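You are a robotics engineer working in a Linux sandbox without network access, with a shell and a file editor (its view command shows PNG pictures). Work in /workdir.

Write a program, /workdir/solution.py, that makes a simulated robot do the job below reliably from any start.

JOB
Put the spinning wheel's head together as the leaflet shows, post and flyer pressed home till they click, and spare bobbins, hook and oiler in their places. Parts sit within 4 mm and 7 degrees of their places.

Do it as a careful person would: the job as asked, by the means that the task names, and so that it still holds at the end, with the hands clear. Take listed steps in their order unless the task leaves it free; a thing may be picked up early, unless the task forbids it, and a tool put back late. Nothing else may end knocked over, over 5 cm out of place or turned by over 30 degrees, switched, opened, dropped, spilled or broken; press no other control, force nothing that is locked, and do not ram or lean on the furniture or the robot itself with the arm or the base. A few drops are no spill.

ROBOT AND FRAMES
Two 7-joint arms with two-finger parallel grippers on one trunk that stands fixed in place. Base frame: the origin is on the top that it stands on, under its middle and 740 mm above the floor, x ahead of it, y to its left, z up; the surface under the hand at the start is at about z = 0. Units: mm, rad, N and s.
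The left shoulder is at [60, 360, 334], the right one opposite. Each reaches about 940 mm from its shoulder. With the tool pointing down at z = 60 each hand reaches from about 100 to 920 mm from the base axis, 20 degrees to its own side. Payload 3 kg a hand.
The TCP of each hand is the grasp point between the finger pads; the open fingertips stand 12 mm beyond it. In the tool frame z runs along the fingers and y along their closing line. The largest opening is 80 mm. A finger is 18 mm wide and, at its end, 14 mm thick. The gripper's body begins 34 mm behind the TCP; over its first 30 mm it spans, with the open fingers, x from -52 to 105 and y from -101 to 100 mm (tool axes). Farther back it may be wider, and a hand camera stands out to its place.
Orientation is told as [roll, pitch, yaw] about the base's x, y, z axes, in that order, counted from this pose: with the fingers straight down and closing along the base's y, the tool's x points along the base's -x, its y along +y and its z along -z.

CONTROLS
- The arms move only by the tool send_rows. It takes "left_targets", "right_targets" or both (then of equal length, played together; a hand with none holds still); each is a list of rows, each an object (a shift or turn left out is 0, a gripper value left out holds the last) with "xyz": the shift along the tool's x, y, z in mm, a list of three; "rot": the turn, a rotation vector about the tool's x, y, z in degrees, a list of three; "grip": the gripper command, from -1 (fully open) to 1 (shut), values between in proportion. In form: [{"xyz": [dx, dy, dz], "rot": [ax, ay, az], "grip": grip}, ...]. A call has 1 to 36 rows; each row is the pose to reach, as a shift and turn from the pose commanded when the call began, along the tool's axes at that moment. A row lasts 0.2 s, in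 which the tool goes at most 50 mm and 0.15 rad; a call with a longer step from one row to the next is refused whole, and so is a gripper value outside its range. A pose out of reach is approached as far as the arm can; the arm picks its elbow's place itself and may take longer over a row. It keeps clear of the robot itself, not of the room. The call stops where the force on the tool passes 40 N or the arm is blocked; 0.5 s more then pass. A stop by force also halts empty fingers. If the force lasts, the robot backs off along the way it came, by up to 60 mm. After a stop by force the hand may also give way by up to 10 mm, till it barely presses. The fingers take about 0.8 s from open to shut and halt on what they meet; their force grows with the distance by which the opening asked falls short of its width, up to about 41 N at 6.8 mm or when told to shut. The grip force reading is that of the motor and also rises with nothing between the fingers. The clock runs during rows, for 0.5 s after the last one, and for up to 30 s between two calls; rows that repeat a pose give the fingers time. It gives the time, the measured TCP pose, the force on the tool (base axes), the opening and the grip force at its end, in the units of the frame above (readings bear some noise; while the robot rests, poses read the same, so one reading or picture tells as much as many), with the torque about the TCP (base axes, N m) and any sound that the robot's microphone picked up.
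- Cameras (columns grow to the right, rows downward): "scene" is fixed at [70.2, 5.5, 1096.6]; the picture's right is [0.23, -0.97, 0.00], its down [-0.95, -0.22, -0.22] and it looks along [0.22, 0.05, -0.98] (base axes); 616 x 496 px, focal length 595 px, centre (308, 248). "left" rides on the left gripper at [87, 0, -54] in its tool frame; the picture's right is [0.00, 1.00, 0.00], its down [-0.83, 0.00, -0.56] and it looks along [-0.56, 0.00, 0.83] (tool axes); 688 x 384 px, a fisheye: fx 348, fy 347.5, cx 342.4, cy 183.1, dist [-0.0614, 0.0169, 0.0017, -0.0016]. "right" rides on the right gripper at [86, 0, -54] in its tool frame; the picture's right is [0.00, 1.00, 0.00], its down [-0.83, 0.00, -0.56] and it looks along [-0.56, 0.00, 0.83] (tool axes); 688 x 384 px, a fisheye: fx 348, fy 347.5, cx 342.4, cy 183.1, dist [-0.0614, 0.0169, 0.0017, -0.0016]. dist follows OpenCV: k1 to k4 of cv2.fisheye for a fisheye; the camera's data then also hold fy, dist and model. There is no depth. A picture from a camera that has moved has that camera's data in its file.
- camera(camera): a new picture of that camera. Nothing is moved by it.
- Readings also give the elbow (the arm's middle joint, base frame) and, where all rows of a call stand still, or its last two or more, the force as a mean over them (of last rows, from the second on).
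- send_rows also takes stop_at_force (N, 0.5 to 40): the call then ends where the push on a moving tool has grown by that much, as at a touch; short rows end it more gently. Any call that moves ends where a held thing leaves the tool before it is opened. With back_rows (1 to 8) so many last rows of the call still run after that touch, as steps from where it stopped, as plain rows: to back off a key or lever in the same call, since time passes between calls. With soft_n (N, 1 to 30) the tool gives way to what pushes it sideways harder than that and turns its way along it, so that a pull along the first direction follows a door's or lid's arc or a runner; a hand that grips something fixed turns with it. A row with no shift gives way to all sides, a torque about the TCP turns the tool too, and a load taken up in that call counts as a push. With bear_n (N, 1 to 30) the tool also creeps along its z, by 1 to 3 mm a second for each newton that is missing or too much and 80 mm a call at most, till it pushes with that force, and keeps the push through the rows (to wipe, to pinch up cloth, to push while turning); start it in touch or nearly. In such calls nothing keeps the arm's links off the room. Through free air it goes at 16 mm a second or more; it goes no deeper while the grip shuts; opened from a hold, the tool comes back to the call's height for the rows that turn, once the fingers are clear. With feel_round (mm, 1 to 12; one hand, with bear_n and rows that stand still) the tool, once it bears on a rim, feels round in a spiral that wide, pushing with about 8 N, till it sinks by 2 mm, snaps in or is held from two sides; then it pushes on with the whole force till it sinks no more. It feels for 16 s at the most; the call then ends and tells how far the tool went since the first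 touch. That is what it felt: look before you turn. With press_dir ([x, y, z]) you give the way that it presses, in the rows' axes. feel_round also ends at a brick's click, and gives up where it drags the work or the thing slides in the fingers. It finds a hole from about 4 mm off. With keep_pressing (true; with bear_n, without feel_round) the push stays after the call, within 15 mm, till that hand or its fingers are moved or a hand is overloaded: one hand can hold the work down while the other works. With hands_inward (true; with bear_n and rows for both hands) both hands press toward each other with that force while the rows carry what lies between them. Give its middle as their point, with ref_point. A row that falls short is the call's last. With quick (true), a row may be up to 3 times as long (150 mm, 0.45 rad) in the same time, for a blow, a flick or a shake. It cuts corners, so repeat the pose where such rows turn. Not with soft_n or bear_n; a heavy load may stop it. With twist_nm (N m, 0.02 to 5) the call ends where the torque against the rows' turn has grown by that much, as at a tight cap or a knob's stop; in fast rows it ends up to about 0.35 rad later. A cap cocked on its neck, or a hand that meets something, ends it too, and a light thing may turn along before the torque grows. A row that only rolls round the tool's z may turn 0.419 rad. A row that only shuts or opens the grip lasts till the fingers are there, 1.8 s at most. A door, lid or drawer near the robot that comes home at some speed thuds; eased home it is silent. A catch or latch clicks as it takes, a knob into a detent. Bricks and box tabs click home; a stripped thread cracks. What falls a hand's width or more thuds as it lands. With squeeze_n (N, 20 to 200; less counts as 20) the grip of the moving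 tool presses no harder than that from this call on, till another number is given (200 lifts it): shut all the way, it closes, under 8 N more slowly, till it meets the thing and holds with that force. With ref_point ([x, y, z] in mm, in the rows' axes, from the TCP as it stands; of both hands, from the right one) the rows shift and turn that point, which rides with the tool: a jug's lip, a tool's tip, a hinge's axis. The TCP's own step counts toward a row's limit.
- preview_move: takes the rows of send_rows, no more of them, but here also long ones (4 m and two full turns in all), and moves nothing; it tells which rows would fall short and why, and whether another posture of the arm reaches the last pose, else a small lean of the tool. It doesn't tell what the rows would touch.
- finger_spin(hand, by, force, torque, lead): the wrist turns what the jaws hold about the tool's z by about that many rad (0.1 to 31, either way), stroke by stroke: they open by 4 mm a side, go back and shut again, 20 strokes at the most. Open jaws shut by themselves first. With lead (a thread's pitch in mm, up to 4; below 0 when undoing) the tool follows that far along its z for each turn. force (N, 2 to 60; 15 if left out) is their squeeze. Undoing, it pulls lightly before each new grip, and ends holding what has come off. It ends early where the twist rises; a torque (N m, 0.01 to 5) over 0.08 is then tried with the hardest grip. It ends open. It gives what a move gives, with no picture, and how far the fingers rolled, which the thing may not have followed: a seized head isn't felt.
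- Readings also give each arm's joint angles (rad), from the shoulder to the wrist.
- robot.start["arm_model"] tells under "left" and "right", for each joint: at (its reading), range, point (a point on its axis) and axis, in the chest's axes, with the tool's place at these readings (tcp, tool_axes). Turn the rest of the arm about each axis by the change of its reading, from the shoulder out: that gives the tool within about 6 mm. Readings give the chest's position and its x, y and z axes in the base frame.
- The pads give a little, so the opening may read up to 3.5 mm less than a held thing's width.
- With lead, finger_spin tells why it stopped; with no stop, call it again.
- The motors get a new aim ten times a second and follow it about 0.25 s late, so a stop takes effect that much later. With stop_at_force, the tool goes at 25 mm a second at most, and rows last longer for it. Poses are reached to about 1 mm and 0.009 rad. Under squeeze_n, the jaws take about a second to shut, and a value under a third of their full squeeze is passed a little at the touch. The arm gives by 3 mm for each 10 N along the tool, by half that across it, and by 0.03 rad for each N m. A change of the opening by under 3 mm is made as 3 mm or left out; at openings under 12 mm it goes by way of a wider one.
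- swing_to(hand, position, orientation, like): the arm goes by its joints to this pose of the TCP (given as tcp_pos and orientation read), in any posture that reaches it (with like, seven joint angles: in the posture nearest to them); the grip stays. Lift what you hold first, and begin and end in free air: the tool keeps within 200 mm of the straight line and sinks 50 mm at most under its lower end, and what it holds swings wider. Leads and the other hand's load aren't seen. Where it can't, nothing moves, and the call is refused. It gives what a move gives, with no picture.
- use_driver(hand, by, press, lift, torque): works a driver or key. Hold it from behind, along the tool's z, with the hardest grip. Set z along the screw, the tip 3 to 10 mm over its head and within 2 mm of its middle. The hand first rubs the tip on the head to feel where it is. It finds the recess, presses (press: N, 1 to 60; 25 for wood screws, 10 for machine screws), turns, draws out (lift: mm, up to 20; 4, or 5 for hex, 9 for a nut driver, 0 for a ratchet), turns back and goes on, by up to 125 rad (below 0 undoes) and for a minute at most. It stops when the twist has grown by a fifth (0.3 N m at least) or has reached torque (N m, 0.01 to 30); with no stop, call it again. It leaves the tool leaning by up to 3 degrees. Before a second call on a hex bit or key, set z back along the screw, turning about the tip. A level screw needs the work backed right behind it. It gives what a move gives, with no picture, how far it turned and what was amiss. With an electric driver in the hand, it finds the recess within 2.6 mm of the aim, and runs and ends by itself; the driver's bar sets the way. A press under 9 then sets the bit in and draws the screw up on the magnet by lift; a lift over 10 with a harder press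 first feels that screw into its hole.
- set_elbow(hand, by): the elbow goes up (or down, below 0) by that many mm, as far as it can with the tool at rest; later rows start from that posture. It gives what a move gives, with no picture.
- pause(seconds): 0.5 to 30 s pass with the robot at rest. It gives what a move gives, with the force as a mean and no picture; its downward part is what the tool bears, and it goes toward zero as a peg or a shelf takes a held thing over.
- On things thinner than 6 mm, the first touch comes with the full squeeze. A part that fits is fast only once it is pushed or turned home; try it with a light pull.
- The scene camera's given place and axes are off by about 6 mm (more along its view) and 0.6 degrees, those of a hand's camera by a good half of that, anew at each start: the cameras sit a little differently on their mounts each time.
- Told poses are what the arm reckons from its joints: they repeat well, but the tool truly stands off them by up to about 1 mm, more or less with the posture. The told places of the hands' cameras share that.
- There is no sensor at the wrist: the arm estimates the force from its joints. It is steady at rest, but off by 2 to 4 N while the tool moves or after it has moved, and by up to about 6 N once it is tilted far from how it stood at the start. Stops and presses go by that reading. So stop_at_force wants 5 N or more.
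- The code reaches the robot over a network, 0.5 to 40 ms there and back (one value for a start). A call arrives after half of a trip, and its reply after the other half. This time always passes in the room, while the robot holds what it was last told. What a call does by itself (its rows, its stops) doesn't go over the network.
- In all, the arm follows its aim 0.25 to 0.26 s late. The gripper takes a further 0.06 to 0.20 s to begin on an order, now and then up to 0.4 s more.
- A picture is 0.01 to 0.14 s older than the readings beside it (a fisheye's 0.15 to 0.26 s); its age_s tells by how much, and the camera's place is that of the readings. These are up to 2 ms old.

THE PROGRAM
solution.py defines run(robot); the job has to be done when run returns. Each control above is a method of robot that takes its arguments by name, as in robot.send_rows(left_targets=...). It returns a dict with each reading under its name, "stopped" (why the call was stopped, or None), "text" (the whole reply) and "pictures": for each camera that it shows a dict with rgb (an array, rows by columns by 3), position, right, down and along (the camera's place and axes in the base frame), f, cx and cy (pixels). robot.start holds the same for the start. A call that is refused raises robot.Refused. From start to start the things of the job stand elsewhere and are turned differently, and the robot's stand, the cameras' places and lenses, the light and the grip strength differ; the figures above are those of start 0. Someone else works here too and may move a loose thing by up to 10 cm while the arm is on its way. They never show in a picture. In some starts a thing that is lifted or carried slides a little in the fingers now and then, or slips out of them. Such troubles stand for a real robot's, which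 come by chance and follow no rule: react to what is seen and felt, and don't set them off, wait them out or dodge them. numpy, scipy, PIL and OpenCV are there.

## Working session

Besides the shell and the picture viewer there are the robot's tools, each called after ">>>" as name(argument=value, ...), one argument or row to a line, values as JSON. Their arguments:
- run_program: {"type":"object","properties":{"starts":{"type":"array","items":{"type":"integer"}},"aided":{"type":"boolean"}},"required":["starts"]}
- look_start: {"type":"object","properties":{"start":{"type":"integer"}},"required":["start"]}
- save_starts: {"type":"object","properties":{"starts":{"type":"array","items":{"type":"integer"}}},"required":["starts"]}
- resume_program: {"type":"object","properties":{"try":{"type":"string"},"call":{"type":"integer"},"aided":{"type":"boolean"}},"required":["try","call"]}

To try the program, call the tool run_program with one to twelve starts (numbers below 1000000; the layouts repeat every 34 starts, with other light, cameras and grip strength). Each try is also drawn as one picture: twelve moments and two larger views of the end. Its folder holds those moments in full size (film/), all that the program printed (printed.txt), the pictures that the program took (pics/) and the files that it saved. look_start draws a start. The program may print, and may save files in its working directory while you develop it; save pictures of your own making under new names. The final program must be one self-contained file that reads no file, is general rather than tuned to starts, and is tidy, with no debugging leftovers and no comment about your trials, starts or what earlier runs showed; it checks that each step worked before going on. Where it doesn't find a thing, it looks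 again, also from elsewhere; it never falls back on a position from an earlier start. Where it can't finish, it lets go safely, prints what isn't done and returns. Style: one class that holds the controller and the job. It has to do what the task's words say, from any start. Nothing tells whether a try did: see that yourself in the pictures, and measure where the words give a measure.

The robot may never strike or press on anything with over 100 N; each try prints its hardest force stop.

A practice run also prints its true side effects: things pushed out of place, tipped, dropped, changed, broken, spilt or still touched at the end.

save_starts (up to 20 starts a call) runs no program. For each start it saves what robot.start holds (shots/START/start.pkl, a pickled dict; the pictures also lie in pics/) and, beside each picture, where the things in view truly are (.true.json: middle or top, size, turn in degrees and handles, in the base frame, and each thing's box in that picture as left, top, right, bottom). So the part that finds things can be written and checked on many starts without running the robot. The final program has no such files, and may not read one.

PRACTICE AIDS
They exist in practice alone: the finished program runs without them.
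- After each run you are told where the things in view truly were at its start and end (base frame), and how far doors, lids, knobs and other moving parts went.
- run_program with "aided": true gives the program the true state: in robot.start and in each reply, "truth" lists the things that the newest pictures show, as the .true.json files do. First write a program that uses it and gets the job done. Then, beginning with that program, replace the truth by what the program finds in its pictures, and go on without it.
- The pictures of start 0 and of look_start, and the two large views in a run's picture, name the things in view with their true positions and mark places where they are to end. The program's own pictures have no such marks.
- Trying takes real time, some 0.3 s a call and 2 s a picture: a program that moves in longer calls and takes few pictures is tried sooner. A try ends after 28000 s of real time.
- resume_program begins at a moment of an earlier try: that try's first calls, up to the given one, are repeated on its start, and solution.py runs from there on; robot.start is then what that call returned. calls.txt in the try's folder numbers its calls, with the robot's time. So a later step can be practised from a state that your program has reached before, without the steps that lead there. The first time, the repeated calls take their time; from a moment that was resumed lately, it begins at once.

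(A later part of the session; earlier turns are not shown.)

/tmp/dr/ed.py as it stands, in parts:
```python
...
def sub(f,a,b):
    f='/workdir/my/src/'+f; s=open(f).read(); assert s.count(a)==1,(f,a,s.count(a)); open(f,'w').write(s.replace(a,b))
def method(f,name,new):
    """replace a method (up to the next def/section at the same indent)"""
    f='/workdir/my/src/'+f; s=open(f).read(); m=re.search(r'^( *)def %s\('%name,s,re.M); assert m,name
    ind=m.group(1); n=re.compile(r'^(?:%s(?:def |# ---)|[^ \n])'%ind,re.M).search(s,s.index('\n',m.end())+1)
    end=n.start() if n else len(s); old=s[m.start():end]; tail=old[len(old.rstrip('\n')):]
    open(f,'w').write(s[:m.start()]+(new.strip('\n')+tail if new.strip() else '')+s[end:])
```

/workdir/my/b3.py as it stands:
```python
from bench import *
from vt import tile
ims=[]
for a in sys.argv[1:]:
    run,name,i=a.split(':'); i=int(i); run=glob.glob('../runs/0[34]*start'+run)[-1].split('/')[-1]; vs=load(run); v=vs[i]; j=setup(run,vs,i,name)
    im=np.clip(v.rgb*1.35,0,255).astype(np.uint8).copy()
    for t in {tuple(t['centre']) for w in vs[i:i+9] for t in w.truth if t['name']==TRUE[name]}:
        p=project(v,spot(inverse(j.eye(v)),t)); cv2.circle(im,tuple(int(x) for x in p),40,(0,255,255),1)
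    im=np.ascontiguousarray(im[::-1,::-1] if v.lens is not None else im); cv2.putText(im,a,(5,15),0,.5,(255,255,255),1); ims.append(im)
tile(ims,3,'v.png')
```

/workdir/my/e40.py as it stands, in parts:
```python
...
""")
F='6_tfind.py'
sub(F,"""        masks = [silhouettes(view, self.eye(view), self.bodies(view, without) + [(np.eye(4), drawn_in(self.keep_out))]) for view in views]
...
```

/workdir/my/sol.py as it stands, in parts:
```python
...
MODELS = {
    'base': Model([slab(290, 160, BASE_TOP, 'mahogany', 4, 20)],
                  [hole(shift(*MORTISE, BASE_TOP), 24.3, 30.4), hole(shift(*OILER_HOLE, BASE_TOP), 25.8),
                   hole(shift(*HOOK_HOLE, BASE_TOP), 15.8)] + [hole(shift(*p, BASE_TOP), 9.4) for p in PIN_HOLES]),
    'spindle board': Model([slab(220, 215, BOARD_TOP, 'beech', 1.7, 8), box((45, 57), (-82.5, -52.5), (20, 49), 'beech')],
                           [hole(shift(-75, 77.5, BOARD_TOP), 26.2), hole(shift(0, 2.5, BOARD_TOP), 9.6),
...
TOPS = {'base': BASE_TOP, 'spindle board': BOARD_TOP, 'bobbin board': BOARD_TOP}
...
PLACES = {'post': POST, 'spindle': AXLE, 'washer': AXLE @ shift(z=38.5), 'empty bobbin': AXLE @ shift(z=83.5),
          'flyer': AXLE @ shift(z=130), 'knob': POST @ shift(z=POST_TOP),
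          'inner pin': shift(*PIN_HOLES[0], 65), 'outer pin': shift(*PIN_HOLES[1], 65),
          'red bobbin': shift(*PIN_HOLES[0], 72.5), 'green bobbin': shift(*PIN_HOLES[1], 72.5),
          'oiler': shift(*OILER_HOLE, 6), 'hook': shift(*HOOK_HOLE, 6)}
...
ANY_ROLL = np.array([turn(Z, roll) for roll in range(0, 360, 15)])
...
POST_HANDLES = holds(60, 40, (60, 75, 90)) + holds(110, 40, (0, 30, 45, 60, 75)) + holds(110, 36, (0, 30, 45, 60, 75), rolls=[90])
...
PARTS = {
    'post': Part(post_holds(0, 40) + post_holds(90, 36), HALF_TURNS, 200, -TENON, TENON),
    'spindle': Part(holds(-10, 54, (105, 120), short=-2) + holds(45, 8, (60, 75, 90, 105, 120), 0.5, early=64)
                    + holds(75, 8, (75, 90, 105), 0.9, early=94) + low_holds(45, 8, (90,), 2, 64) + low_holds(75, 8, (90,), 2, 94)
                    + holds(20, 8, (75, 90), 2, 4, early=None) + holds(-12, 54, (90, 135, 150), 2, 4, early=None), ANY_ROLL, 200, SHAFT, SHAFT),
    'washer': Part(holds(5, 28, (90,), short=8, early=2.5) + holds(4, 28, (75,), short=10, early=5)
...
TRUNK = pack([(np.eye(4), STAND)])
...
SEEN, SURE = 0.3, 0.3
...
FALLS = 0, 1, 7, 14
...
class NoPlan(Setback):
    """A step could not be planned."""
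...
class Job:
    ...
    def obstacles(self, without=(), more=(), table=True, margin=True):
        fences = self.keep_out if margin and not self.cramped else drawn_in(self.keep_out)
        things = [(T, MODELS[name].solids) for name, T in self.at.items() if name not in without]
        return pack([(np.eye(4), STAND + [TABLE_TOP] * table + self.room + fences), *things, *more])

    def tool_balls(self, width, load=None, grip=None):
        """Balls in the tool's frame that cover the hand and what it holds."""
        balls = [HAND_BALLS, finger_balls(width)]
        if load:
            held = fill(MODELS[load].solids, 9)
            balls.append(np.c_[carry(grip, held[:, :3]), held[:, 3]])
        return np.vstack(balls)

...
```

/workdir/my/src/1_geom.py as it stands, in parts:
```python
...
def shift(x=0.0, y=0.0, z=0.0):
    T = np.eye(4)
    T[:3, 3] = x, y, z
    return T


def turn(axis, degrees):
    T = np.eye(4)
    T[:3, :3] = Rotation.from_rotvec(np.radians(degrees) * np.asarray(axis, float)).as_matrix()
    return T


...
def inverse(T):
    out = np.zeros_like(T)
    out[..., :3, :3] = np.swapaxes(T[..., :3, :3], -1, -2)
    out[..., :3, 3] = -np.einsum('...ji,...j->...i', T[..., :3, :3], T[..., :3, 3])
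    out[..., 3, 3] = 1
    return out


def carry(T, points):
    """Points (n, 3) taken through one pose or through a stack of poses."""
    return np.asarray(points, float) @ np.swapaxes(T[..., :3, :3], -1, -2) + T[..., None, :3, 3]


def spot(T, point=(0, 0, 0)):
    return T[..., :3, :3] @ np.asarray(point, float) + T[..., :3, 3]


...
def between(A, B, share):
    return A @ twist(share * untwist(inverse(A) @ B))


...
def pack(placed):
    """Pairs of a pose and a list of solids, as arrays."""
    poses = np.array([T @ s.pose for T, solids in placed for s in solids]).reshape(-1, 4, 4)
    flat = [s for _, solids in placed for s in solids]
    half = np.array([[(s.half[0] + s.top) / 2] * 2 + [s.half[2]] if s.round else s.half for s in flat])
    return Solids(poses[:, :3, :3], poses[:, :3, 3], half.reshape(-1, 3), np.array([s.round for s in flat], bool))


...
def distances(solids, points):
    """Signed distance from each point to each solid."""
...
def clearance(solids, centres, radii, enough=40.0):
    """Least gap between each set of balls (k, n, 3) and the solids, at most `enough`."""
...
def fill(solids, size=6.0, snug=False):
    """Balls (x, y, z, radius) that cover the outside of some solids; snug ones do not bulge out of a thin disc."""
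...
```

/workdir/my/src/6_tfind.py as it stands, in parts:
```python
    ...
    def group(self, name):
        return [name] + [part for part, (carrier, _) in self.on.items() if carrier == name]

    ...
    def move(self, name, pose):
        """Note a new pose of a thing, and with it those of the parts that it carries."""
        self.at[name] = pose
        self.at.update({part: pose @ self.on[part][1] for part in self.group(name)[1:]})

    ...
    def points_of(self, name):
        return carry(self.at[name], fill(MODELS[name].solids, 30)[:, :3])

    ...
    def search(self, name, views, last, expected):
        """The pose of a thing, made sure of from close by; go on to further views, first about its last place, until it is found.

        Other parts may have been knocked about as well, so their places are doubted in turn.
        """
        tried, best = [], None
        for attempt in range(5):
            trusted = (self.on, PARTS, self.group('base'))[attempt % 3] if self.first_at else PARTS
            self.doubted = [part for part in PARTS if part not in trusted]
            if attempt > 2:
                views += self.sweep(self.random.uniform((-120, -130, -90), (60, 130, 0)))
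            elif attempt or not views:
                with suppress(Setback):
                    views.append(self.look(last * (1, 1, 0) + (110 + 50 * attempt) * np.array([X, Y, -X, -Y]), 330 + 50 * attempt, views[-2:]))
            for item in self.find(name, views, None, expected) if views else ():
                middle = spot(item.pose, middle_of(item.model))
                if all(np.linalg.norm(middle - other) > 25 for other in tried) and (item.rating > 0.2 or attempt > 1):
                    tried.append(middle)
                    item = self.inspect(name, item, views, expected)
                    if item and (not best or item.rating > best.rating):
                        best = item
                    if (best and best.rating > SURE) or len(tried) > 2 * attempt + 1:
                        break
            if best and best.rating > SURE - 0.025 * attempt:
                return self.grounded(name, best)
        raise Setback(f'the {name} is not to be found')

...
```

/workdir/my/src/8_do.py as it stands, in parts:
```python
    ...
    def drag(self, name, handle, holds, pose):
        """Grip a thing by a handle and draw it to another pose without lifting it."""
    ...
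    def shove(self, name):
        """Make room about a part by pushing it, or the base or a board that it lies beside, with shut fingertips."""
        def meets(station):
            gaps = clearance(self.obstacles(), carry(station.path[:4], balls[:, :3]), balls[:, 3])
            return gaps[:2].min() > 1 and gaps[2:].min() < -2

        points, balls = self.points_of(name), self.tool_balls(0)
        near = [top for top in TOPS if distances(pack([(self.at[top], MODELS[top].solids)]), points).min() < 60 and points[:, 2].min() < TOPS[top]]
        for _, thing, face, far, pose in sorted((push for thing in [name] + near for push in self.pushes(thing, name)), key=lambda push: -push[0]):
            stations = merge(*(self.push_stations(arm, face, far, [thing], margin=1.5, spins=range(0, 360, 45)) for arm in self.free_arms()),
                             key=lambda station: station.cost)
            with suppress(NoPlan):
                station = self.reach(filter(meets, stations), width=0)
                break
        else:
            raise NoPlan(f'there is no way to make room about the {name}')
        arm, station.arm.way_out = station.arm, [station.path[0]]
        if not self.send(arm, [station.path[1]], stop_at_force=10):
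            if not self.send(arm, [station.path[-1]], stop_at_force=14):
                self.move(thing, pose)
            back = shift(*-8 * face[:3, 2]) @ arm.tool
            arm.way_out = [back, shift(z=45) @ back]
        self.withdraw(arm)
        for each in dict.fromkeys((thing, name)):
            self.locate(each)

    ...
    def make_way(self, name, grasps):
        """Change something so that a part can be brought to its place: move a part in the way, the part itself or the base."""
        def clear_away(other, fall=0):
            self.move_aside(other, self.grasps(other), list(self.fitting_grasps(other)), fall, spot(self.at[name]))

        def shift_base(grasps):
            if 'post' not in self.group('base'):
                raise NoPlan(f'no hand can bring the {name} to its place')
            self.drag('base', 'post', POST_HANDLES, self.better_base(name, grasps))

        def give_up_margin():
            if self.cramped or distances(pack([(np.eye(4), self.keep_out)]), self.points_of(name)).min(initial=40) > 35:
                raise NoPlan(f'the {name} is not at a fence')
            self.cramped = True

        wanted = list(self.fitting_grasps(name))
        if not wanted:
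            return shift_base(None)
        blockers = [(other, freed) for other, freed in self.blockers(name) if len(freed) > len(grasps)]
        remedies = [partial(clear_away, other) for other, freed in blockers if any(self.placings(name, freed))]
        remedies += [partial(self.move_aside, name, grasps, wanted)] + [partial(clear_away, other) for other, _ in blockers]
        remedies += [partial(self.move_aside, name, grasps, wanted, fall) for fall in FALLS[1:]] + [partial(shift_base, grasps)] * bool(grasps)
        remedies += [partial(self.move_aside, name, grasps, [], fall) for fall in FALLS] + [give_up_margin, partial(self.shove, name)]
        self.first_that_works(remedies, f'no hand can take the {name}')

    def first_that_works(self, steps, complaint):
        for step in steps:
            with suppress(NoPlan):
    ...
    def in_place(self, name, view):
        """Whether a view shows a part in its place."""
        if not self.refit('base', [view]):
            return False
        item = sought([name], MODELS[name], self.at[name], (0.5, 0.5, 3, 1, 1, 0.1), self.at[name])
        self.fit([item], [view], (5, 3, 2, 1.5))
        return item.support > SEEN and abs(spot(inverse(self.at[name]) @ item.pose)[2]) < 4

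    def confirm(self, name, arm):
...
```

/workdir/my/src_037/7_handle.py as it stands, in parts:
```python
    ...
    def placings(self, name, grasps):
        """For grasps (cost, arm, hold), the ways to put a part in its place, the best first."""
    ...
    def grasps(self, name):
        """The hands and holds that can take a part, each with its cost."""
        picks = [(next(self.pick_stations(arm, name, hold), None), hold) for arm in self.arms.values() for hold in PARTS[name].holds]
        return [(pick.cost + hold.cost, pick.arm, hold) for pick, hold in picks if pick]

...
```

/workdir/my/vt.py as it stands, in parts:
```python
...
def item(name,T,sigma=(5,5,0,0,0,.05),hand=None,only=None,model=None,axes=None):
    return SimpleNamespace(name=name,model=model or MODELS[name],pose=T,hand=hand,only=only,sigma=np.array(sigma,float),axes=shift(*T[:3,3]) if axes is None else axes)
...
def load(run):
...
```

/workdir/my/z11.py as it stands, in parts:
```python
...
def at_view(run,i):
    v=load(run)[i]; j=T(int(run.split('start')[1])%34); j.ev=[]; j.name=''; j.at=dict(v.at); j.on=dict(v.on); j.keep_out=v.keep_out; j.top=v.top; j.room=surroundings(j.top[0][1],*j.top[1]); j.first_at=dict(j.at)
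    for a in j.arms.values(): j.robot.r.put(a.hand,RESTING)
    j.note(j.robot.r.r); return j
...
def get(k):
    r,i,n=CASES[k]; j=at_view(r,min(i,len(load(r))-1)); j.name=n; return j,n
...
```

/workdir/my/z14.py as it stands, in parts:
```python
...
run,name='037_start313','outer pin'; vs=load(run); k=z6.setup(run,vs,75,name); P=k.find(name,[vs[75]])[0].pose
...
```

```bash
cd /workdir/my; export OMP_NUM_THREADS=1 OPENBLAS_NUM_THREADS=1; python3 b3.py 351:spindle:24 351:spindle:25 351:spindle:26 342:post:20 342:post:21 342:post:22; grep -v -E 'refit|in_place|SEE_TO| PUT|took|given up|LAY_ASIDE|DETOUR|state|reach failed 0' ../runs/038_start351/log.txt | cut -c1-170 | sed -n '50,62p'; grep -v -E 'refit|in_place|SEE_TO| PUT|took|given up|LAY_ASIDE|DETOUR|state|reach failed 0' ../runs/038_start342/log.txt | cut -c1-170 | sed -n '46,66p'
```

```text
  368 #118 v26    find spindle 3 0.14 raised (404.3 364.2 46.0) err(-118.7 81.4 88.0) tilt 100 0.14 20s
  391 #120 v27    find spindle 1 0.14 raised (400.0 369.1 45.8) err(-122.9 85.4 87.8) tilt 100  4s
  398 #122 v28    find spindle 2  7s
  423 #137 v36    find spindle 13  29s
  486 #156 v44    find spindle 21 0.12 raised (405.9 363.5 46.0) err(-119.0 80.9 88.0) tilt 100  35s
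  486 #156 v44   >>> Setback with the spindle: the spindle is not to be found.
  486 #156 v44   TAKE knob left hold 5 False (0.0 0.0 17.0) (-0.7 0.0 -0.7) 22 0.0
  524 #161 v45   fit knob (-0.3 -0.6 0.2 0.2 -0.1 0.0) sup 0.74 n 257 err(0.2 -0.2 0.2) tilt 0
  536 #168 v45    DROP knob (262.9 45.4 346.4)
  539 #170 v45   >>> Setback with the knob: the knob slipped out of the fingers.
  539 #170 v45   SHED left
  546 #174 v45   LOCATE knob
  550 #176 v46    find knob 1 0.26  (153.9 36.9 18.0) err(21.9 1.9 9.0) tilt 90 0.21 0.19 0.14 7s
  375 #89 v25    find post 6 0.17 raised (262.8 -90.6 54.6) err(-35.7 -164.2 7.7) tilt 23 0.15 0.15 35s
  415 #94 v26    find post 7 0.12 raised (299.5 163.5 47.8) err(59.7 84.4 -48.6) tilt 23  36s
  461 #104 v29    swing refused right 1 [0.35, -0.51, -1.2, 2.05, -0.51, 1.4, -0.79] [-0.59, -0.89, -0.55, 2.27, 0.12, 1.7, 0.39]
  461 #104 v29    REFUSED right [0.354, -0.51, -1.201, 2.051, -0.506, 1.403, -0.791] [-1.533, -1.277, 0.095, 2.493, 0.739, 2.0, 1.572] [-0.197, -0.431, -0.145, 2.452, -0.
  463 #105 v29    swing refused right 1 [-0.59, -0.89, -0.55, 2.27, 0.12, 1.7, 0.39] [-1.53, -1.28, 0.09, 2.49, 0.74, 2.0, 1.57]
  463 #106 v29    swing refused right 0 [-0.59, -0.89, -0.55, 2.27, 0.12, 1.7, 0.39] [-1.06, -1.09, -0.23, 2.38, 0.43, 1.85, 0.98]
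  463 #106 v29      refused half
  465 #107 v29    swing refused right 0 [-1.08, -1.08, -0.22, 2.38, 0.44, 1.86, 0.97] [-1.53, -1.28, 0.09, 2.49, 0.74, 2.0, 1.57]
  465 #107 v29      refused half
  478 #117 v33    find post 14 0.14 raised (385.4 -127.5 49.6) err(41.0 -199.0 -49.7) tilt 23  51s
  515 #121 v34    find post 1 0.23 raised (384.2 -126.2 51.1) err(39.9 -196.3 -48.6) tilt 23  10s
  535 #126 v35    find post 2 0.16 raised (389.4 -90.1 44.2) err(45.0 -161.5 -54.3) tilt 23  15s
  584 #147 v43    find post 24 0.12  (27.7 630.6 20.0) err(-211.8 555.9 -79.0) tilt 23  97s
  616 #149 v44    find post 1 0.17  (22.9 622.6 20.0) err(-216.6 547.9 -79.0) tilt 23  2s
  621 #151 v45    find post 2 0.13  (25.3 627.4 20.0) err(-214.2 552.7 -79.0) tilt 23  6s
  621 #151 v45   >>> Setback with the post: the post is not to be found.
  621 #151 v45   TAKE inner pin right hold 1 False (0.0 0.0 48.0) (-0.3 0.0 -1.0) 8 0.0
  644 #157 v46   fit inner pin (0.2 -0.3 -0.1 -0.3 -0.1 0.0) sup 0.73 n 282 err(1.5 0.4 0.3) tilt 0
  650 #161 v46    DROP inner pin (418.1 356.6 159.0)
  653 #163 v46   >>> Setback with the inner pin: the inner pin slipped out of the fingers.
  653 #163 v46   SHED right
```

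View /workdir/my/v.png

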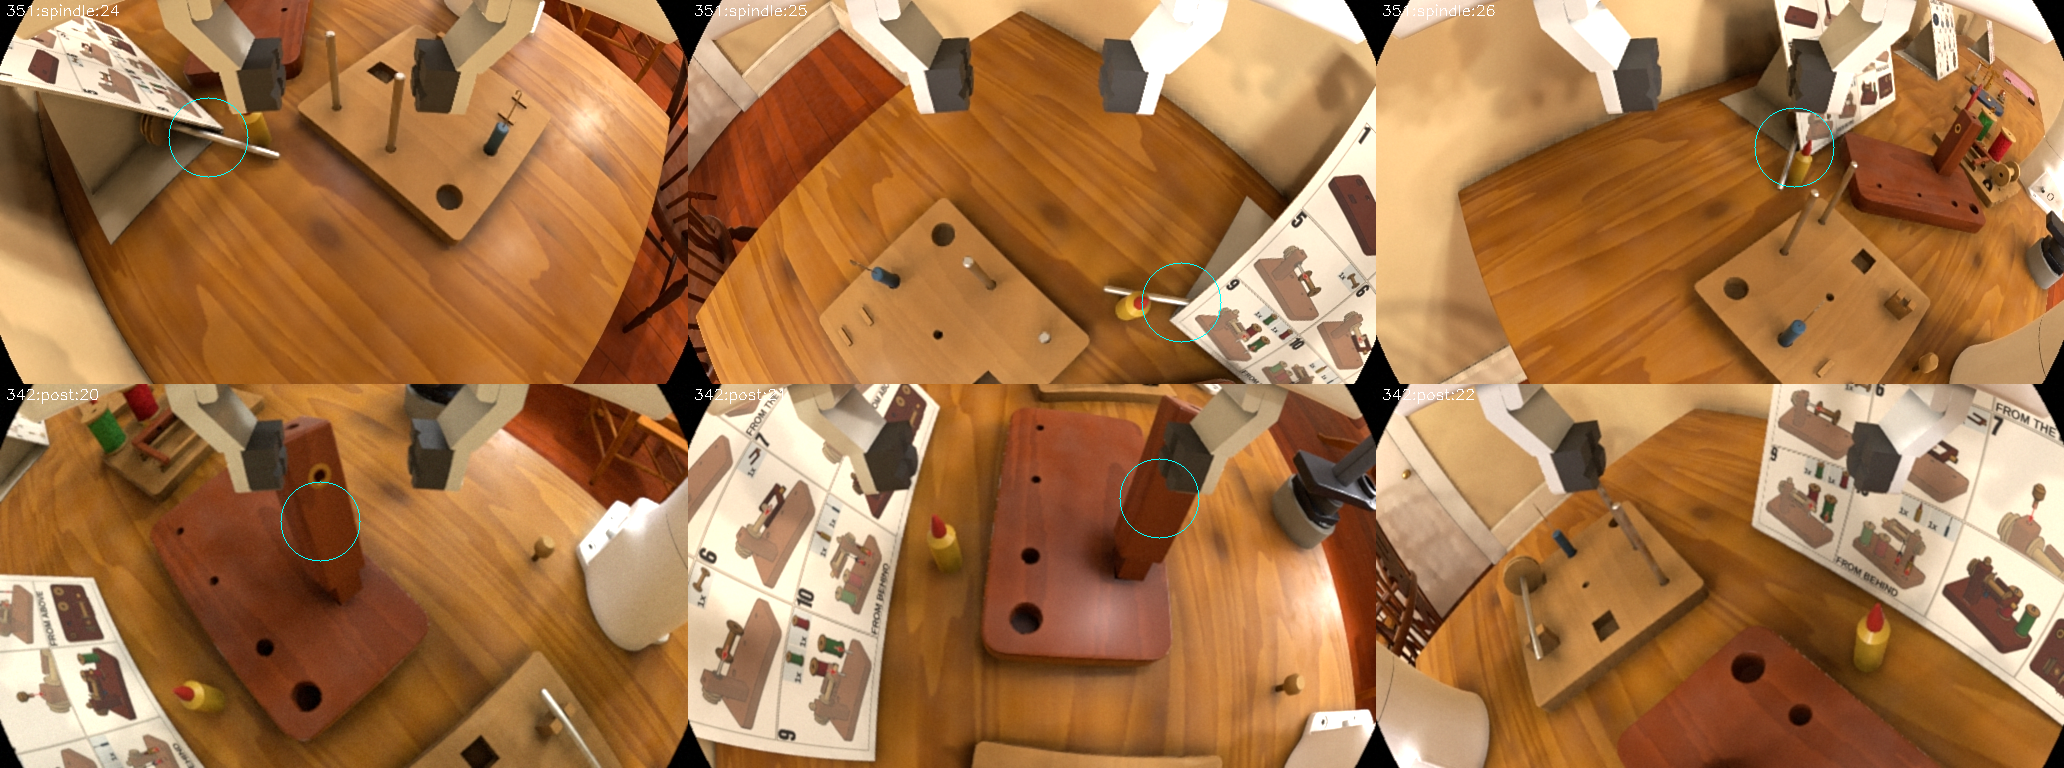

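```bash
cd /workdir/my; cat src/7_handle.py; cat ed.py
```

```text
    # ------------------------------------------------------------ planning

    def place_of(self, name):
        return self.at['base'] @ PLACES[name]

    def tilt_costs(self, tools):
        tilt = angle(tools[:, :3, 2], -Z)
        return np.where(tilt < 100, (tilt / 70) ** 2, np.inf)

    def pick_paths(self, name, hold, poses):
        """For each pose of a part the tool's paths to it and their costs; the fourth pose of a path grips it."""
        turns = PARTS[name].turns
        turns = np.vstack([turns, FLIP @ turns]) if name in REVERSIBLE else turns
        tools = (poses[:, None] @ turns @ (hold.pose if hold.askew is None else hold.askew)).reshape(-1, 4, 4)
        return np.stack([tools @ shift(z=-back) for back in (55, 35, 15, 0)] + [shift(z=45) @ tools], 1), self.tilt_costs(tools)

    def pick_stations(self, arm, name, hold):
        return self.stations(arm, *self.pick_paths(name, hold, self.at[name][None]), self.tool_balls(opening(hold)), self.obstacles(), 0.3)

    def place_stations(self, arm, name, hold):
        """Stations from which a part can be put in its place; at the fifth pose of their paths it is let go."""
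        places = self.place_of(name) @ PARTS[name].turns
        tools = [places @ short_of(name, mm) @ hold.pose for mm in np.linspace(PARTS[name].entry + LEAD_IN, hold.early, 5)]
        paths = np.stack(tools + [tools[-1] @ shift(z=-away) for away in (20, 50)], 1)
        solids = self.obstacles([name, *ahead_of(name)], [(self.place_of(part), MODELS[part].solids) for part in ahead_of(name)])
        return self.stations(arm, paths, self.tilt_costs(paths[:, 0]), self.tool_balls(hold.width + 8), solids, 0.3)

    def push_stations(self, arm, face, way, without, partner=RESTING, margin=3, spins=(0, 180)):
        """Stations from which shut fingertips, spun about their axis, push the middle of a face `way` mm along its z."""
        tips = np.vstack([ANY_ROLL @ turn(Y, tilt) @ turn(Z, spin) @ shift(*np.sign(spot(turn(Z, -spin), X).round(3))[:2] * (9, 14), -12)
                          for tilt in (10, 30, 50, 70, 85) for spin in spins])
        paths = np.stack([shift(z=45) @ face @ shift(z=-20) @ tips] + [face @ shift(z=z) @ tips for z in np.linspace(-20, way, 4)], 1)
        return self.stations(arm, paths, 0.3 * self.tilt_costs(paths[:, 0]), self.tool_balls(0), self.obstacles(without), margin, partner)

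    def whorl_stations(self, arm, partner=RESTING):
        """Stations from which a hand pushes the spindle home and keeps it there."""
        out = max(-spot(inverse(self.place_of('spindle')) @ self.at['spindle'])[2], 0)
        return self.push_stations(arm, self.place_of('spindle') @ shift(z=-WHORL - out), out, ['spindle'], partner)

    def backings(self, station):
        """Stations from which the other hand backs the spindle while a part is threaded on from this one."""
        return self.whorl_stations(self.other(station.arm), station.joints[[0, 4, 6]])

    def may_go_unbacked(self, name):
        return name != 'flyer' and self.setbacks >= LAST_RESORT

    def placings(self, name, grasps):
        """For grasps (cost, arm, hold), the ways to put a part in its place, the best first."""
        def crossing(arm):
            return 3 * max(-self.at['base'][1, 0] * np.sign(arm.shoulder[1]), 0) if name in THREADED else 0

        way_in = np.array([self.place_of(name) @ short_of(name, mm) for mm in np.linspace(0, PARTS[name].entry + LEAD_IN, 8)])
        balls = fill(MODELS[name].solids, 9)
        if clearance(self.obstacles([name, *self.group('base')]), carry(way_in, balls[:, :3]), balls[:, 3]).min() < 1:
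            return
        found = [(cost + station.cost + crossing(arm), hold, station) for cost, arm, hold in grasps if hold.early is not None
                 for station in islice(self.place_stations(arm, name, hold), 6 if name in THREADED else 3)]
        unbacked = []
        for _, hold, station in sorted(found, key=lambda way: way[0])[:48]:
            if name not in THREADED or next(self.backings(station), None):
                yield hold, station
            elif self.may_go_unbacked(name):
                unbacked.append((hold, station))
        yield from unbacked

    def grasps(self, name):
        """The hands and holds that can take a part, each with its cost."""
        picks = [(next(self.pick_stations(arm, name, hold), None), hold) for arm in self.arms.values() for hold in PARTS[name].holds]
        return [(pick.cost + hold.cost, pick.arm, hold) for pick, hold in picks if pick]

    def fitting_grasps(self, name):
        """The hands and holds with which a part can be put in its place, wherever it lies now."""
        for hold in PARTS[name].holds:
            for arm in self.arms.values():
                for _, station in islice(self.placings(name, [(0, arm, hold)]), 1):
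                    yield hold.cost + station.cost, arm, hold

    def free_poses(self, name, fall):
        """Some poses with room about them in which to let a part go, on the bare table, the base or a board; without a fall, steady ones."""
        others = self.obstacles([name], table=False)
        (_, wall), (right, left) = self.top
        grid = chart(((120, min(wall - 100, 640)), (max(right + 100, -600), min(left - 100, 650))), 20).reshape(-1, 2)
        grid = np.c_[grid, np.zeros(len(grid))]
        grid = grid[distances(others, grid + 15 * Z).min(1) > 45]
        spots = list(grid[self.random.permutation(len(grid))[:60]])
        spots += [spot(self.at[carrier], point) for carrier, points in CLEARINGS.items() if carrier in self.at for point in 3 * points]
        poses, balls = [], fill(MODELS[name].solids)
        for tilt, roll in sorted({*RESTS[name], (0, 0)}) if fall == FALLS[-1] else RESTS[name]:
            if fall or tilt in STEADY.get(name, (tilt,)):
                rest = resting(MODELS[name], tilt, roll)
                poses += [shift(*point) @ turn(Z, self.random.uniform(0, 360)) @ rest for point in spots]
        poses = np.array(poses)
        return shift(z=fall) @ poses[clearance(others, carry(shift(z=14) @ poses, balls[:, :3]), balls[:, 3]) > 12]

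    def detour(self, name, grasps, wanted, fall, clear_of=None):
        """A grasp and a resting pose by way of which a part can be taken anew with one of the wanted grasps."""
        if not grasps:
            raise NoPlan(f'no hand can take the {name}')
        poses, solids, before = self.free_poses(name, fall), self.obstacles([name]), self.at.get(name)
        if clear_of is not None:
            poses = poses[np.linalg.norm(spot(poses) - clear_of, axis=1) > 200]
        grasps = [(cost, arm, hold._replace(askew=None), hold) for cost, arm, hold in sorted(grasps, key=lambda grasp: grasp[0])[:12]]

        def costs(cost, arm, hold, *_):
            paths, tilts = self.pick_paths(name, hold, poses)
            return cost + self.screen(arm, paths[:, [0, 3]], tilts, self.tool_balls(opening(hold)), solids, 0.3).reshape(len(poses), -1).min(1)

        def best(options, table, i):
            for k in np.argsort(table[:, i])[:3]:
                if np.isfinite(table[k, i]) and next(self.pick_stations(options[k][1], name, options[k][2]), None):
                    return options[k]

        put, get = (np.array([costs(*grasp) for grasp in options]).reshape(-1, len(poses)) for options in (grasps, wanted))
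        total = put.min(0) + (get.min(0) if wanted else 0) - 0.3 * np.log1p(np.isfinite(get).sum(0))
        try:
            for i in np.argsort(total)[:min(np.isfinite(total).sum(), 30)]:
                self.at[name] = poses[i]
                grasp = best(grasps, put, i)
                if grasp and (not wanted or best(wanted, get, i)):
                    return grasp[1], grasp[3], poses[i]
        finally:
            self.forget(name)
            if before is not None:
                self.at[name] = before
        raise NoPlan(f'there is nowhere to set the {name} down')

    def better_base(self, name, grasps):
        """A pose near by to which the base can slide, and in which a part can be put in its place."""
        def awkward(T):
            return max(np.linalg.norm(spot(T) - spot(self.first_at['base'])).round(), 40), -distances(TRUNK, spot(T @ PLACES[name])[None]).min()

        now, balls = self.at['base'], fill(MODELS['base'].solids, 9)
        others = self.obstacles(self.group('base'), table=False)
        snug = min(clearance(others, carry(now[None], balls[:, :3]), balls[:, 3])[0] - 1, 6)
        poses = [shift(*way) @ self.first_at['base'] @ turn(Z, yaw) for far in (20, 40, 65, 90) for yaw in (0, 11, -11, 22, -22)
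                 for way in far * ANY_ROLL[::3, :3, 0]]
        try:
            for T in sorted(poses, key=awkward):
                slide = np.array([between(now, T, share) for share in (0.25, 0.5, 0.75, 1)])
                if clearance(others, carry(slide, balls[:, :3]), balls[:, 3]).min() > snug:
                    self.move('base', T)
                    if any(self.placings(name, grasps) if grasps else self.fitting_grasps(name)):
                        return T
        finally:
            self.move('base', now)
        raise NoPlan(f'no hand can bring the {name} to its place')

    def blockers(self, name):
        """The loose parts close to a part, each with the grasps that the part would allow without it."""
        for other in PARTS:
            if other in self.at and other != name and other not in self.group('base'):
                if np.linalg.norm(spot(self.at[other]) - spot(self.at[name])) < 170:
                    pose = self.at.pop(other)
                    grasps = self.grasps(name)
                    self.at[other] = pose
                    yield other, grasps

    def finger_room(self, name):
        """A measure of how much room there is to grip a part."""
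        solids, room = self.obstacles(), 1e-9
        for hold in PARTS[name].holds:
            (paths, costs), balls = self.pick_paths(name, hold, self.at[name][None]), self.tool_balls(opening(hold))[::2]
            room += np.exp(clearance(solids, carry(paths[np.isfinite(costs), 3], balls[:, :3]), balls[:, 3], 4) / 2).sum()
        return np.log(room)

    def pushes(self, thing, name):
        """Pushes on a thing that make room about a part: for each its gain, the thing, the face pushed, how far, and the pose after it."""
        now, before, balls = self.at[thing], self.finger_room(name), fill(MODELS[thing].solids)
        own, others = pack([(now, MODELS[thing].solids)]), self.obstacles(self.group(thing), table=False)
        points, middle, found = carry(now, balls[:, :3]), spot(now, middle_of(MODELS[thing])), []
        snug = min(clearance(others, points[None], balls[:, 3])[0], 0) - 1
        for _ in range(150 if thing == name else 50):
            way, far = turn(Z, self.random.uniform(0, 360))[:3, 0], self.random.uniform(20, 60 if thing == name else 40)
            line = self.random.choice(points) - np.arange(330)[:, None] * way
            touch = line[distances(own, line).min(1) < 1][-1]
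            lever = (touch - middle) * (1, 1, 0)
            spin = np.degrees(far * np.cross(lever, way)[2] / (points[:, :2].var(0).sum() + lever @ lever))
            slide = np.array([shift(*touch + share * far * way) @ turn(Z, share * spin) @ shift(*-touch) @ now for share in (0.3, 0.65, 1)])
            if clearance(others, carry(slide, balls[:, :3]), balls[:, 3]).min() > snug:
                self.move(thing, slide[-1])
                astray = np.linalg.norm(spot(slide[-1]) - spot(self.first_at[thing])) if thing in TOPS else 0
                gain = self.finger_room(name) - before - max(astray - 40, 0) / 5
                self.move(thing, now)
                found.append((gain, thing, frame(touch, way, Z) @ shift(*self.random.uniform((0, -8), (7, 8))), far, slide[-1]))
        return [push for push in found if push[0] > 0]
import re
def sub(f,a,b):
    f='/workdir/my/src/'+f; s=open(f).read(); assert s.count(a)==1,(f,a,s.count(a)); open(f,'w').write(s.replace(a,b))
def method(f,name,new):
    """replace a method (up to the next def/section at the same indent)"""
    f='/workdir/my/src/'+f; s=open(f).read(); m=re.search(r'^( *)def %s\('%name,s,re.M); assert m,name
    ind=m.group(1); n=re.compile(r'^(?:%s(?:def |# ---)|[^ \n])'%ind,re.M).search(s,s.index('\n',m.end())+1)
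    end=n.start() if n else len(s); old=s[m.start():end]; tail=old[len(old.rstrip('\n')):]
    open(f,'w').write(s[:m.start()]+(new.strip('\n')+tail if new.strip() else '')+s[end:])
```

```bash
cd /workdir/my; grep -v -E 'refit|in_place|SEE_TO| PUT|took|given up|LAY_ASIDE|DETOUR|state|reach failed 0' ../runs/038_start357/log.txt | cut -c1-170 | sed -n '28,120p'
```

```text
  173 #41 v17   find oiler 1 0.46  (474.4 208.6 0.0) err(0.4 -1.4 0.0) tilt 0 0.45 0s
  173 #41 v17   MAKE_WAY post
  173 #41 v17    TAKE post left hold 38 False (-9.0 0.0 62.0) (1.0 0.0 0.0) 40 None
  201 #45 v18    fit post (-0.6 -2.8 -0.7 -0.1 -0.2 -0.3) sup 0.70 n 870 err(-1.3 -2.1 -0.6) tilt 90
  207 #49 v18    SET_DOWN left (254.6 -164.4 48.0)
  216 #53 v18     let go post F (-0.5 -0.2 1.1) w 40.0 rel (68.2 -12.9 17.3)
  218 #56 v19     fit post (-2.0 -1.1 0.9 -0.1 0.3 -0.0) sup 0.76 n 928 err(0.8 -0.4 0.6) tilt 90
  218 #56 v19   TAKE post left hold 5 False (0.0 0.0 110.0) (-0.7 0.0 -0.7) 40 0.0
  234 #59 v20   fit post (-2.3 -1.8 -1.2 -0.2 -0.4 0.1) sup 0.90 n 509 err(-1.6 -2.0 -0.3) tilt 90
  246 #65 v20    OBSERVE
  246 #65 v20     route right False 1 6s [0.35, -0.5, -1.2, 2.05, -0.5, 1.4, -0.8] [1.16, -0.07, 0.32, 2.62, -0.67, 1.12, -3.33] other [0.87, 0.53, 0.42, 1.74, -0.33, 1.7
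  246 #65 v20     route right False 1 7s [0.35, -0.5, -1.2, 2.05, -0.5, 1.4, -0.8] [0.29, 0.01, 1.23, 2.38, -0.68, 1.43, -1.51] other [0.87, 0.53, 0.42, 1.74, -0.33, 1.7,
  266 #70 v22    aim post True W grip (0.5 0.5 -3.5 1.0 -0.8 0.2) sup 0.56 n 1060 base 0 (0.7 -3.5 -0.2) sup 0.71 n 308 err(0.4 -3.3 0.4) tilt 1 err(0.2 -4.3 -0.2) tilt 0
  275 #72 v22    enter 1 True F (-3.8 -1.0 -1.4)
  277 #73 v22       ! stopped in row 6 (left hand): the force on the tool changed by as much as w []  F (-2.7 0.9 1.0) (-1.4 -1.1 3.2)
  277 #73 v22    PRESS_HOME left (0.0 0.0 -1.0)
  280 #77 v22        ! None [] snap F (-4.4 5.4 9.2) (-1.4 -1.0 3.2)
  282 #79 v22    let go post F (-1.4 0.7 -10.1) w 40.0 rel (-1.7 -1.2 2.0)
  285 #82 v23    fit post (0.0 -0.0 0.8 0.1 0.0 -0.0) sup 0.66 n 177 err(0.0 -1.8 1.2) tilt 0
  285 #82 v23   TAKE spindle right hold 18 False (0.0 0.0 75.0) (-1.0 0.0 0.3) 8 94
  309 #90 v24   fit spindle (-0.2 -0.3 -0.1 0.2 0.0 0.6) sup 0.56 n 565 err(0.1 1.5 -0.6) tilt 90
  315 #94 v24    DROP spindle (153.8 134.3 91.1)
  318 #96 v24   >>> Setback with the spindle: the spindle slipped out of the fingers.
  318 #96 v24   SHED right
  322 #100 v24   LOCATE spindle
  324 #102 v25    find spindle 1 0.31 raised (154.4 199.1 47.4) err(1.0 -0.9 3.0) tilt 90 0.23 0.14 16s
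  342 #104 v26    find spindle 1 0.27 raised (155.0 198.8 49.3) err(0.1 -1.2 4.6) tilt 90 0.23 0.18 9s
  356 #106 v27    find spindle 2 0.33 raised (155.5 199.7 47.2) err(0.9 -0.3 1.0) tilt 90 0.27 0.24 11s
  356 #106 v27    fit spindle (-0.3 -0.7 0.0 -0.0 -0.0 -0.5) sup 0.45 n 1643 err(-0.0 -1.0 3.9) tilt 90
  356 #106 v27   TAKE spindle right hold 10 False (0.0 0.0 45.0) (-1.0 0.0 0.3) 8 64
  375 #109 v28   fit spindle (-0.7 -0.3 -0.1 0.5 -0.0 -0.2) sup 0.56 n 643 err(-0.0 -0.6 0.4) tilt 90
  383 #115 v28    OBSERVE
  389 #119 v30    aim spindle True W grip (2.7 0.3 0.2 0.1 0.8 -0.2) sup 0.71 n 420 base 0 (-0.9 2.4 0.1) sup 0.84 n 37 err(-0.3 -5.7 -2.6) tilt 84 err(-1.1 0.0 0.0) tilt
  394 #123 v32    enter 1 True F (-1.7 4.8 0.6)
  394 #123 v32    FEED_SPINDLE right (258.7 -77.5 126.0)
  404 #137 v39    let go spindle F (-3.1 9.2 -0.2) w 6.5 rel (-0.2 -0.4 -74.9)
  422 #147 v42    LOCATE base
  426 #149 v43     find base 1 0.20  (315.0 -213.6 0.0) err(0.0 -1.6 0.0) tilt 0 dyaw 0.2  2s
  432 #151 v44     find base 2 0.27  (315.1 -213.0 0.0) err(0.1 -1.0 0.0) tilt 0 dyaw 0.3  3s
  442 #153 v45     find base 1 0.28  (315.7 -212.3 0.0) err(0.7 -0.3 0.0) tilt 0 dyaw 0.5  2s
  450 #155 v46     find base 2 0.33  (314.9 -212.0 0.0) err(-0.1 -0.0 0.0) tilt 0 dyaw 0.4 0.28 2s
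  450 #155 v46    LOCATE spindle
  456 #157 v47     find spindle 1 0.16 raised (244.3 20.3 39.9) err(-0.8 -5.3 -4.0) tilt 95 0.15 14s
  476 #159 v48     find spindle 2 0.30 raised (246.0 24.0 44.0) err(0.3 -1.6 -1.1) tilt 95 0.12 18s
  496 #161 v49     find spindle 1 0.29 raised (246.6 24.8 45.0) err(1.1 -0.8 -0.5) tilt 95 0.13 0.12 7s
  508 #164 v50     find spindle 2 0.32 raised (246.0 24.3 46.2) err(0.5 -1.2 0.4) tilt 95 0.12 11s
  508 #164 v50     fit spindle (0.5 1.0 0.0 -0.0 -0.0 -0.1) sup 0.37 n 1945 err(0.7 -0.4 -3.6) tilt 95
  508 #164 v50   >>> Setback with the spindle: the spindle did not stay in its place.
  508 #164 v50   TAKE spindle left hold 11 False (0.0 0.0 45.0) (1.0 0.0 0.3) 8 64
  528 #168 v51   fit spindle (0.1 0.5 0.4 0.1 0.0 -0.2) sup 0.69 n 1426 err(0.4 -0.7 0.7) tilt 95
  541 #176 v51    OBSERVE
  548 #181 v53    aim spindle True W grip (0.5 0.5 -0.1 0.0 0.0 0.1) sup 0.54 n 1854 base 0 (1.4 -0.8 0.2) sup 0.71 n 351 err(0.9 -0.6 0.0) tilt 90 err(1.2 -0.9 0.2) tilt
  558 #185 v55    enter 1 True F (1.1 2.0 -0.8)
  558 #185 v55    FEED_SPINDLE left (264.1 -142.4 126.2)
  572 #201 v63    let go spindle F (1.3 1.3 -1.0) w 6.8 rel (0.8 0.7 -63.9)
  575 #204 v64    fit spindle (0.2 0.7 -0.6 0.2 -0.6 -0.0) sup 0.38 n 1109 err(0.7 -0.1 1.5) tilt 89
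  575 #204 v64   BACK_SPINDLE
  594 #212 v64    spindle out 0.0 err(10.7 -63.8 1.1) tilt 89
  596 #213 v64   MAKE_WAY washer
  596 #213 v64    SHOVE washer
  638 #218 v64     LOCATE washer
  642 #221 v65      find washer 1 0.33 raised (219.1 -379.0 34.0) err(4.1 3.0 9.0) tilt 90 0.26 0.21 5s
  650 #224 v66      find washer 1 0.36 raised (218.5 -384.0 34.0) err(3.5 -2.0 9.0) tilt 90 0.32 0.26 0.22 3s
  657 #226 v67      find washer 2 0.34 raised (215.4 -382.6 27.0) err(0.4 -0.6 2.0) tilt 90 0.34 0.30 0.13 4s
  657 #226 v67      fit washer (0.1 -0.0 -0.0 0.0 -0.0 0.4) sup 0.32 n 318 err(0.5 -0.6 9.0) tilt 90
  657 #226 v67   MAKE_WAY washer
  657 #226 v67    SHOVE washer
  707 #235 v67     LOCATE base
  710 #237 v68      find base 1 0.31  (295.3 -181.1 -0.0) err(-2.7 0.9 -0.0) tilt 0 dyaw -0.5 0.15 0.12 3s
  715 #239 v69      find base 1 0.42  (298.0 -181.3 -0.0) err(-0.0 0.7 -0.0) tilt 0 dyaw -0.2 0.42 0.41 0.14 3s
  724 #241 v70      find base 2 0.41  (297.5 -181.5 -0.0) err(-0.5 0.5 -0.0) tilt 0 dyaw -0.4 0.41 0.40 0.15 6s
  724 #241 v70     LOCATE washer
  735 #243 v71      find washer 1 0.40 raised (215.2 -382.1 27.0) err(0.2 -0.1 2.0) tilt 90 0.36 0.30 3s
  750 #249 v72      find washer 1 0.40 raised (215.6 -381.6 27.0) err(0.6 0.4 2.0) tilt 90 0.40 0.36 0.35 0s
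  755 #252 v73      find washer 2 0.39 raised (215.2 -381.7 28.1) err(0.2 0.3 3.1) tilt 90 0.37 0.36 0.34 1s
  755 #252 v73      fit washer (0.3 -0.1 0.0 -0.0 0.0 -0.2) sup 0.51 n 267 err(0.5 0.3 9.0) tilt 90
  755 #252 v73   MAKE_WAY washer
  755 #252 v73    SHOVE washer
  796 #257 v73     LOCATE washer
  803 #260 v74      find washer 1 0.46 raised (223.0 -399.4 34.0) err(0.0 -0.4 9.0) tilt 90 0.35 0.35 0.17 5s
  810 #262 v75      find washer 1 0.40 raised (222.2 -399.1 34.1) err(-0.8 -0.1 9.1) tilt 90 0.38 0.37 1s
  815 #265 v76      find washer 2 0.37 raised (223.5 -398.8 27.7) err(0.5 0.2 2.7) tilt 90 0.34 0.25 0.23 5s
  815 #265 v76      fit washer (-0.1 -0.3 -0.0 0.0 -0.0 -0.3) sup 0.53 n 318 err(0.4 -0.1 9.0) tilt 90
  815 #265 v76   MAKE_WAY washer
  815 #265 v76    SHOVE washer
  815 #265 v76   >>> Setback with the washer: no hand can take the washer.
  815 #265 v76   MAKE_WAY washer
  815 #265 v76    SHOVE washer
  815 #265 v76   >>> Setback with the washer: no hand can take the washer.
  815 #265 v76   MAKE_WAY washer
  815 #265 v76    SHOVE washer
  815 #265 v76   >>> Setback with the washer: no hand can take the washer.
  815 #265 v76   MAKE_WAY washer
```

```bash
cd /workdir/my; cp -r src src_038; cat > a2.py <<'EOF'
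from ed import *
sub('6_tfind.py','''        Other parts may have been knocked about as well, so their places are doubted in turn.
''','''        Loose parts may have been knocked about as well, so every other time their places are doubted, unless they look like it.
''')
sub('6_tfind.py','''        tried, best = [], None
        for attempt in range(5):
            trusted = (self.on, PARTS, self.group('base'))[attempt % 3] if self.first_at else PARTS
            self.doubted = [part for part in PARTS if part not in trusted]
''','''        loose = [part for part in PARTS if self.first_at and part not in self.on and part.split()[-1] != name.split()[-1]]
        tried, best = [], None
        for attempt in range(5):
            self.doubted = [] if attempt % 2 else loose
''')
sub('8_do.py','''        return item.support > SEEN and abs(spot(inverse(self.at[name]) @ item.pose)[2]) < 4
''','''        needed = SEEN if name in ('spindle', 'flyer') else 1.4 * SEEN
        return item.support > needed and abs(spot(inverse(self.at[name]) @ item.pose)[2]) < 4
''')
sub('8_do.py','''        for each in dict.fromkeys((thing, name)):
''','''        for each in sorted({thing, self.on.get(name, [name])[0]}, key=list(MODELS).index):
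''')
sub('8_do.py','''        def shift_base(grasps):
            if 'post' not in self.group('base'):
                raise NoPlan(f'no hand can bring the {name} to its place')
            self.drag('base', 'post', POST_HANDLES, self.better_base(name, grasps))
''','''        def shift_base(ways, most=None):
            if 'post' not in self.group('base'):
                raise NoPlan(f'no hand can bring the {name} to its place')
            self.drag('base', 'post', POST_HANDLES, self.better_base(name, ways, most))
''')
sub('8_do.py','''            return shift_base(None)
''','''            return shift_base(partial(self.fitting_grasps, name))
''')
sub('8_do.py','''        remedies += [partial(self.move_aside, name, grasps, wanted, fall) for fall in FALLS[1:]] + [partial(shift_base, grasps)] * bool(grasps)
''','''        remedies += [partial(self.move_aside, name, grasps, wanted, fall) for fall in FALLS[1:]]
        if grasps:
            remedies.append(partial(shift_base, partial(self.placings, name, grasps)))
        elif self.beside(name, 'base', 90):
            remedies.append(partial(shift_base, lambda: self.placings(name, self.grasps(name)), 30))
''')
sub('8_do.py','''        points, balls = self.points_of(name), self.tool_balls(0)
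        near = [top for top in TOPS if distances(pack([(self.at[top], MODELS[top].solids)]), points).min() < 60 and points[:, 2].min() < TOPS[top]]
''','''        balls, near = self.tool_balls(0), [top for top in TOPS if self.beside(name, top, 60)]
''')
method('7_handle.py','better_base','''
    def better_base(self, name, ways, most):
        """A pose near by to which the base can slide, and in which `ways` gives some way to put a part in its place."""
        def awkward(T):
            return max(np.linalg.norm(spot(T) - spot(self.first_at['base'])).round(), 40), -distances(TRUNK, spot(T @ PLACES[name])[None]).min()

        def clear(T):
            slide = np.array([between(now, T, share) for share in (0.25, 0.5, 0.75, 1)])
            return clearance(others, carry(slide, balls[:, :3]), balls[:, 3]).min() > snug

        now, balls = self.at['base'], fill(MODELS['base'].solids, 9)
        others = self.obstacles(self.group('base'), table=False)
        snug = min(clearance(others, carry(now[None], balls[:, :3]), balls[:, 3])[0] - 1, 6)
        poses = [shift(*way) @ self.first_at['base'] @ turn(Z, yaw) for far in (20, 40, 65, 90) for yaw in (0, 11, -11, 22, -22)
                 for way in far * ANY_ROLL[::3, :3, 0]]
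        try:
            for T in islice(filter(clear, sorted(poses, key=awkward)), most):
                self.move('base', T)
                if any(ways()):
                    return T
        finally:
            self.move('base', now)
        raise NoPlan(f'no hand can bring the {name} to its place')

    def beside(self, name, top, within):
        """Whether a part lies low and close to the base or a board."""
        points = self.points_of(name)
        return distances(pack([(self.at[top], MODELS[top].solids)]), points).min() < within and points[:, 2].min() < TOPS[top]
''')
EOF
python3 a2.py && ./build.sh; cat > a3.py <<'EOF'
from z11 import *
j=at_view('038_start357',64); j.name='washer'
j.on['spindle']=('base',PLACES['spindle']); j.move('base',j.at['base'])
j.first_at=dict(load('038_start357')[18].at)
print(f1(spot(j.at['base'])),f1(spot(j.first_at['base'])),len(j.grasps('washer')),j.beside('washer','base',90))
t=time.time()
T=j.better_base('washer',lambda: j.placings('washer',j.grasps('washer')),30); print(f1(spot(T)),d6(inverse(j.at['base'])@T),time.time()-t)
EOF
export OMP_NUM_THREADS=1 OPENBLAS_NUM_THREADS=1; timeout 500 python3 a3.py; cat z14.py; cat z9.py | head -50
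```

```text
(316.2 -212.3 0.0) (306.7 -151.7 -0.0) 0 True
(346.7 -151.7 -0.0) (-54.8 39.9 -0.0 0.0 0.0 17.5) 26.790850162506104
from z11 import *
import z6
run,name='037_start313','outer pin'; vs=load(run); k=z6.setup(run,vs,75,name); P=k.find(name,[vs[75]])[0].pose
for dx in (0,4,7):
    j=at_view(run,75); j.name=name; j.at[name]=shift(dx)@P; t=time.process_time(); r='FAIL'
    for j.setbacks in range(3):
        try: j.fetch(name); r='ok'; break
        except Setback as e: j.ev.append('!'+str(e)[:18]); j.draw_back()
    print(dx,f1(spot(P)),r,j.cramped,*j.ev,'%.0fs'%(time.process_time()-t),flush=True)
from z8 import *
def plot(j,name,R=170,k=1.6):
    c=spot(j.at[name]); S=int(2*R*k); im=np.full((S,S,3),230,np.uint8)
    L=[(np.eye(4),s,'x') for s in STAND+j.keep_out]+[(T,s,n) for n,T in j.at.items() for s in MODELS[n].solids]
    for T,s,n in sorted(L,key=lambda l:spot(l[0]@l[1].pose)[2]):
        ring=np.vstack([p for p,_ in perimeter(s.half,s.round,0,s.half[:2].max()/4)]); P=carry(T@s.pose,np.vstack([ring+z*s.half[2]*Z for z in(-1,1)]))
        h=cv2.convexHull((np.c_[c[1]-P[:,1],c[0]-P[:,0]]*k+S/2).astype(np.int32)); g=int(min(P[:,2].max(),200))
        cv2.fillConvexPoly(im,h,(0,0,255) if n==name else (200-g,200-g//2,200-g)); cv2.polylines(im,[h],True,(0,0,0))
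    return im
if __name__=='__main__':
    ims=[]
    for seed in map(int,sys.argv[1].split(',')):
        j,n,name=case(seed); ims.append(plot(j,name))
        for i in range(int(sys.argv[2])):
            print(seed,'room %.1f'%j.finger_room(name),len(j.grasps(name)),f1(spot(j.at[name])))
            try: j.shove(name)
            except Setback as e: print(e)
        ims.append(plot(j,name))
    cv2.imwrite('v.png',np.vstack([np.hstack(ims[0::2]),np.hstack(ims[1::2])]))
```

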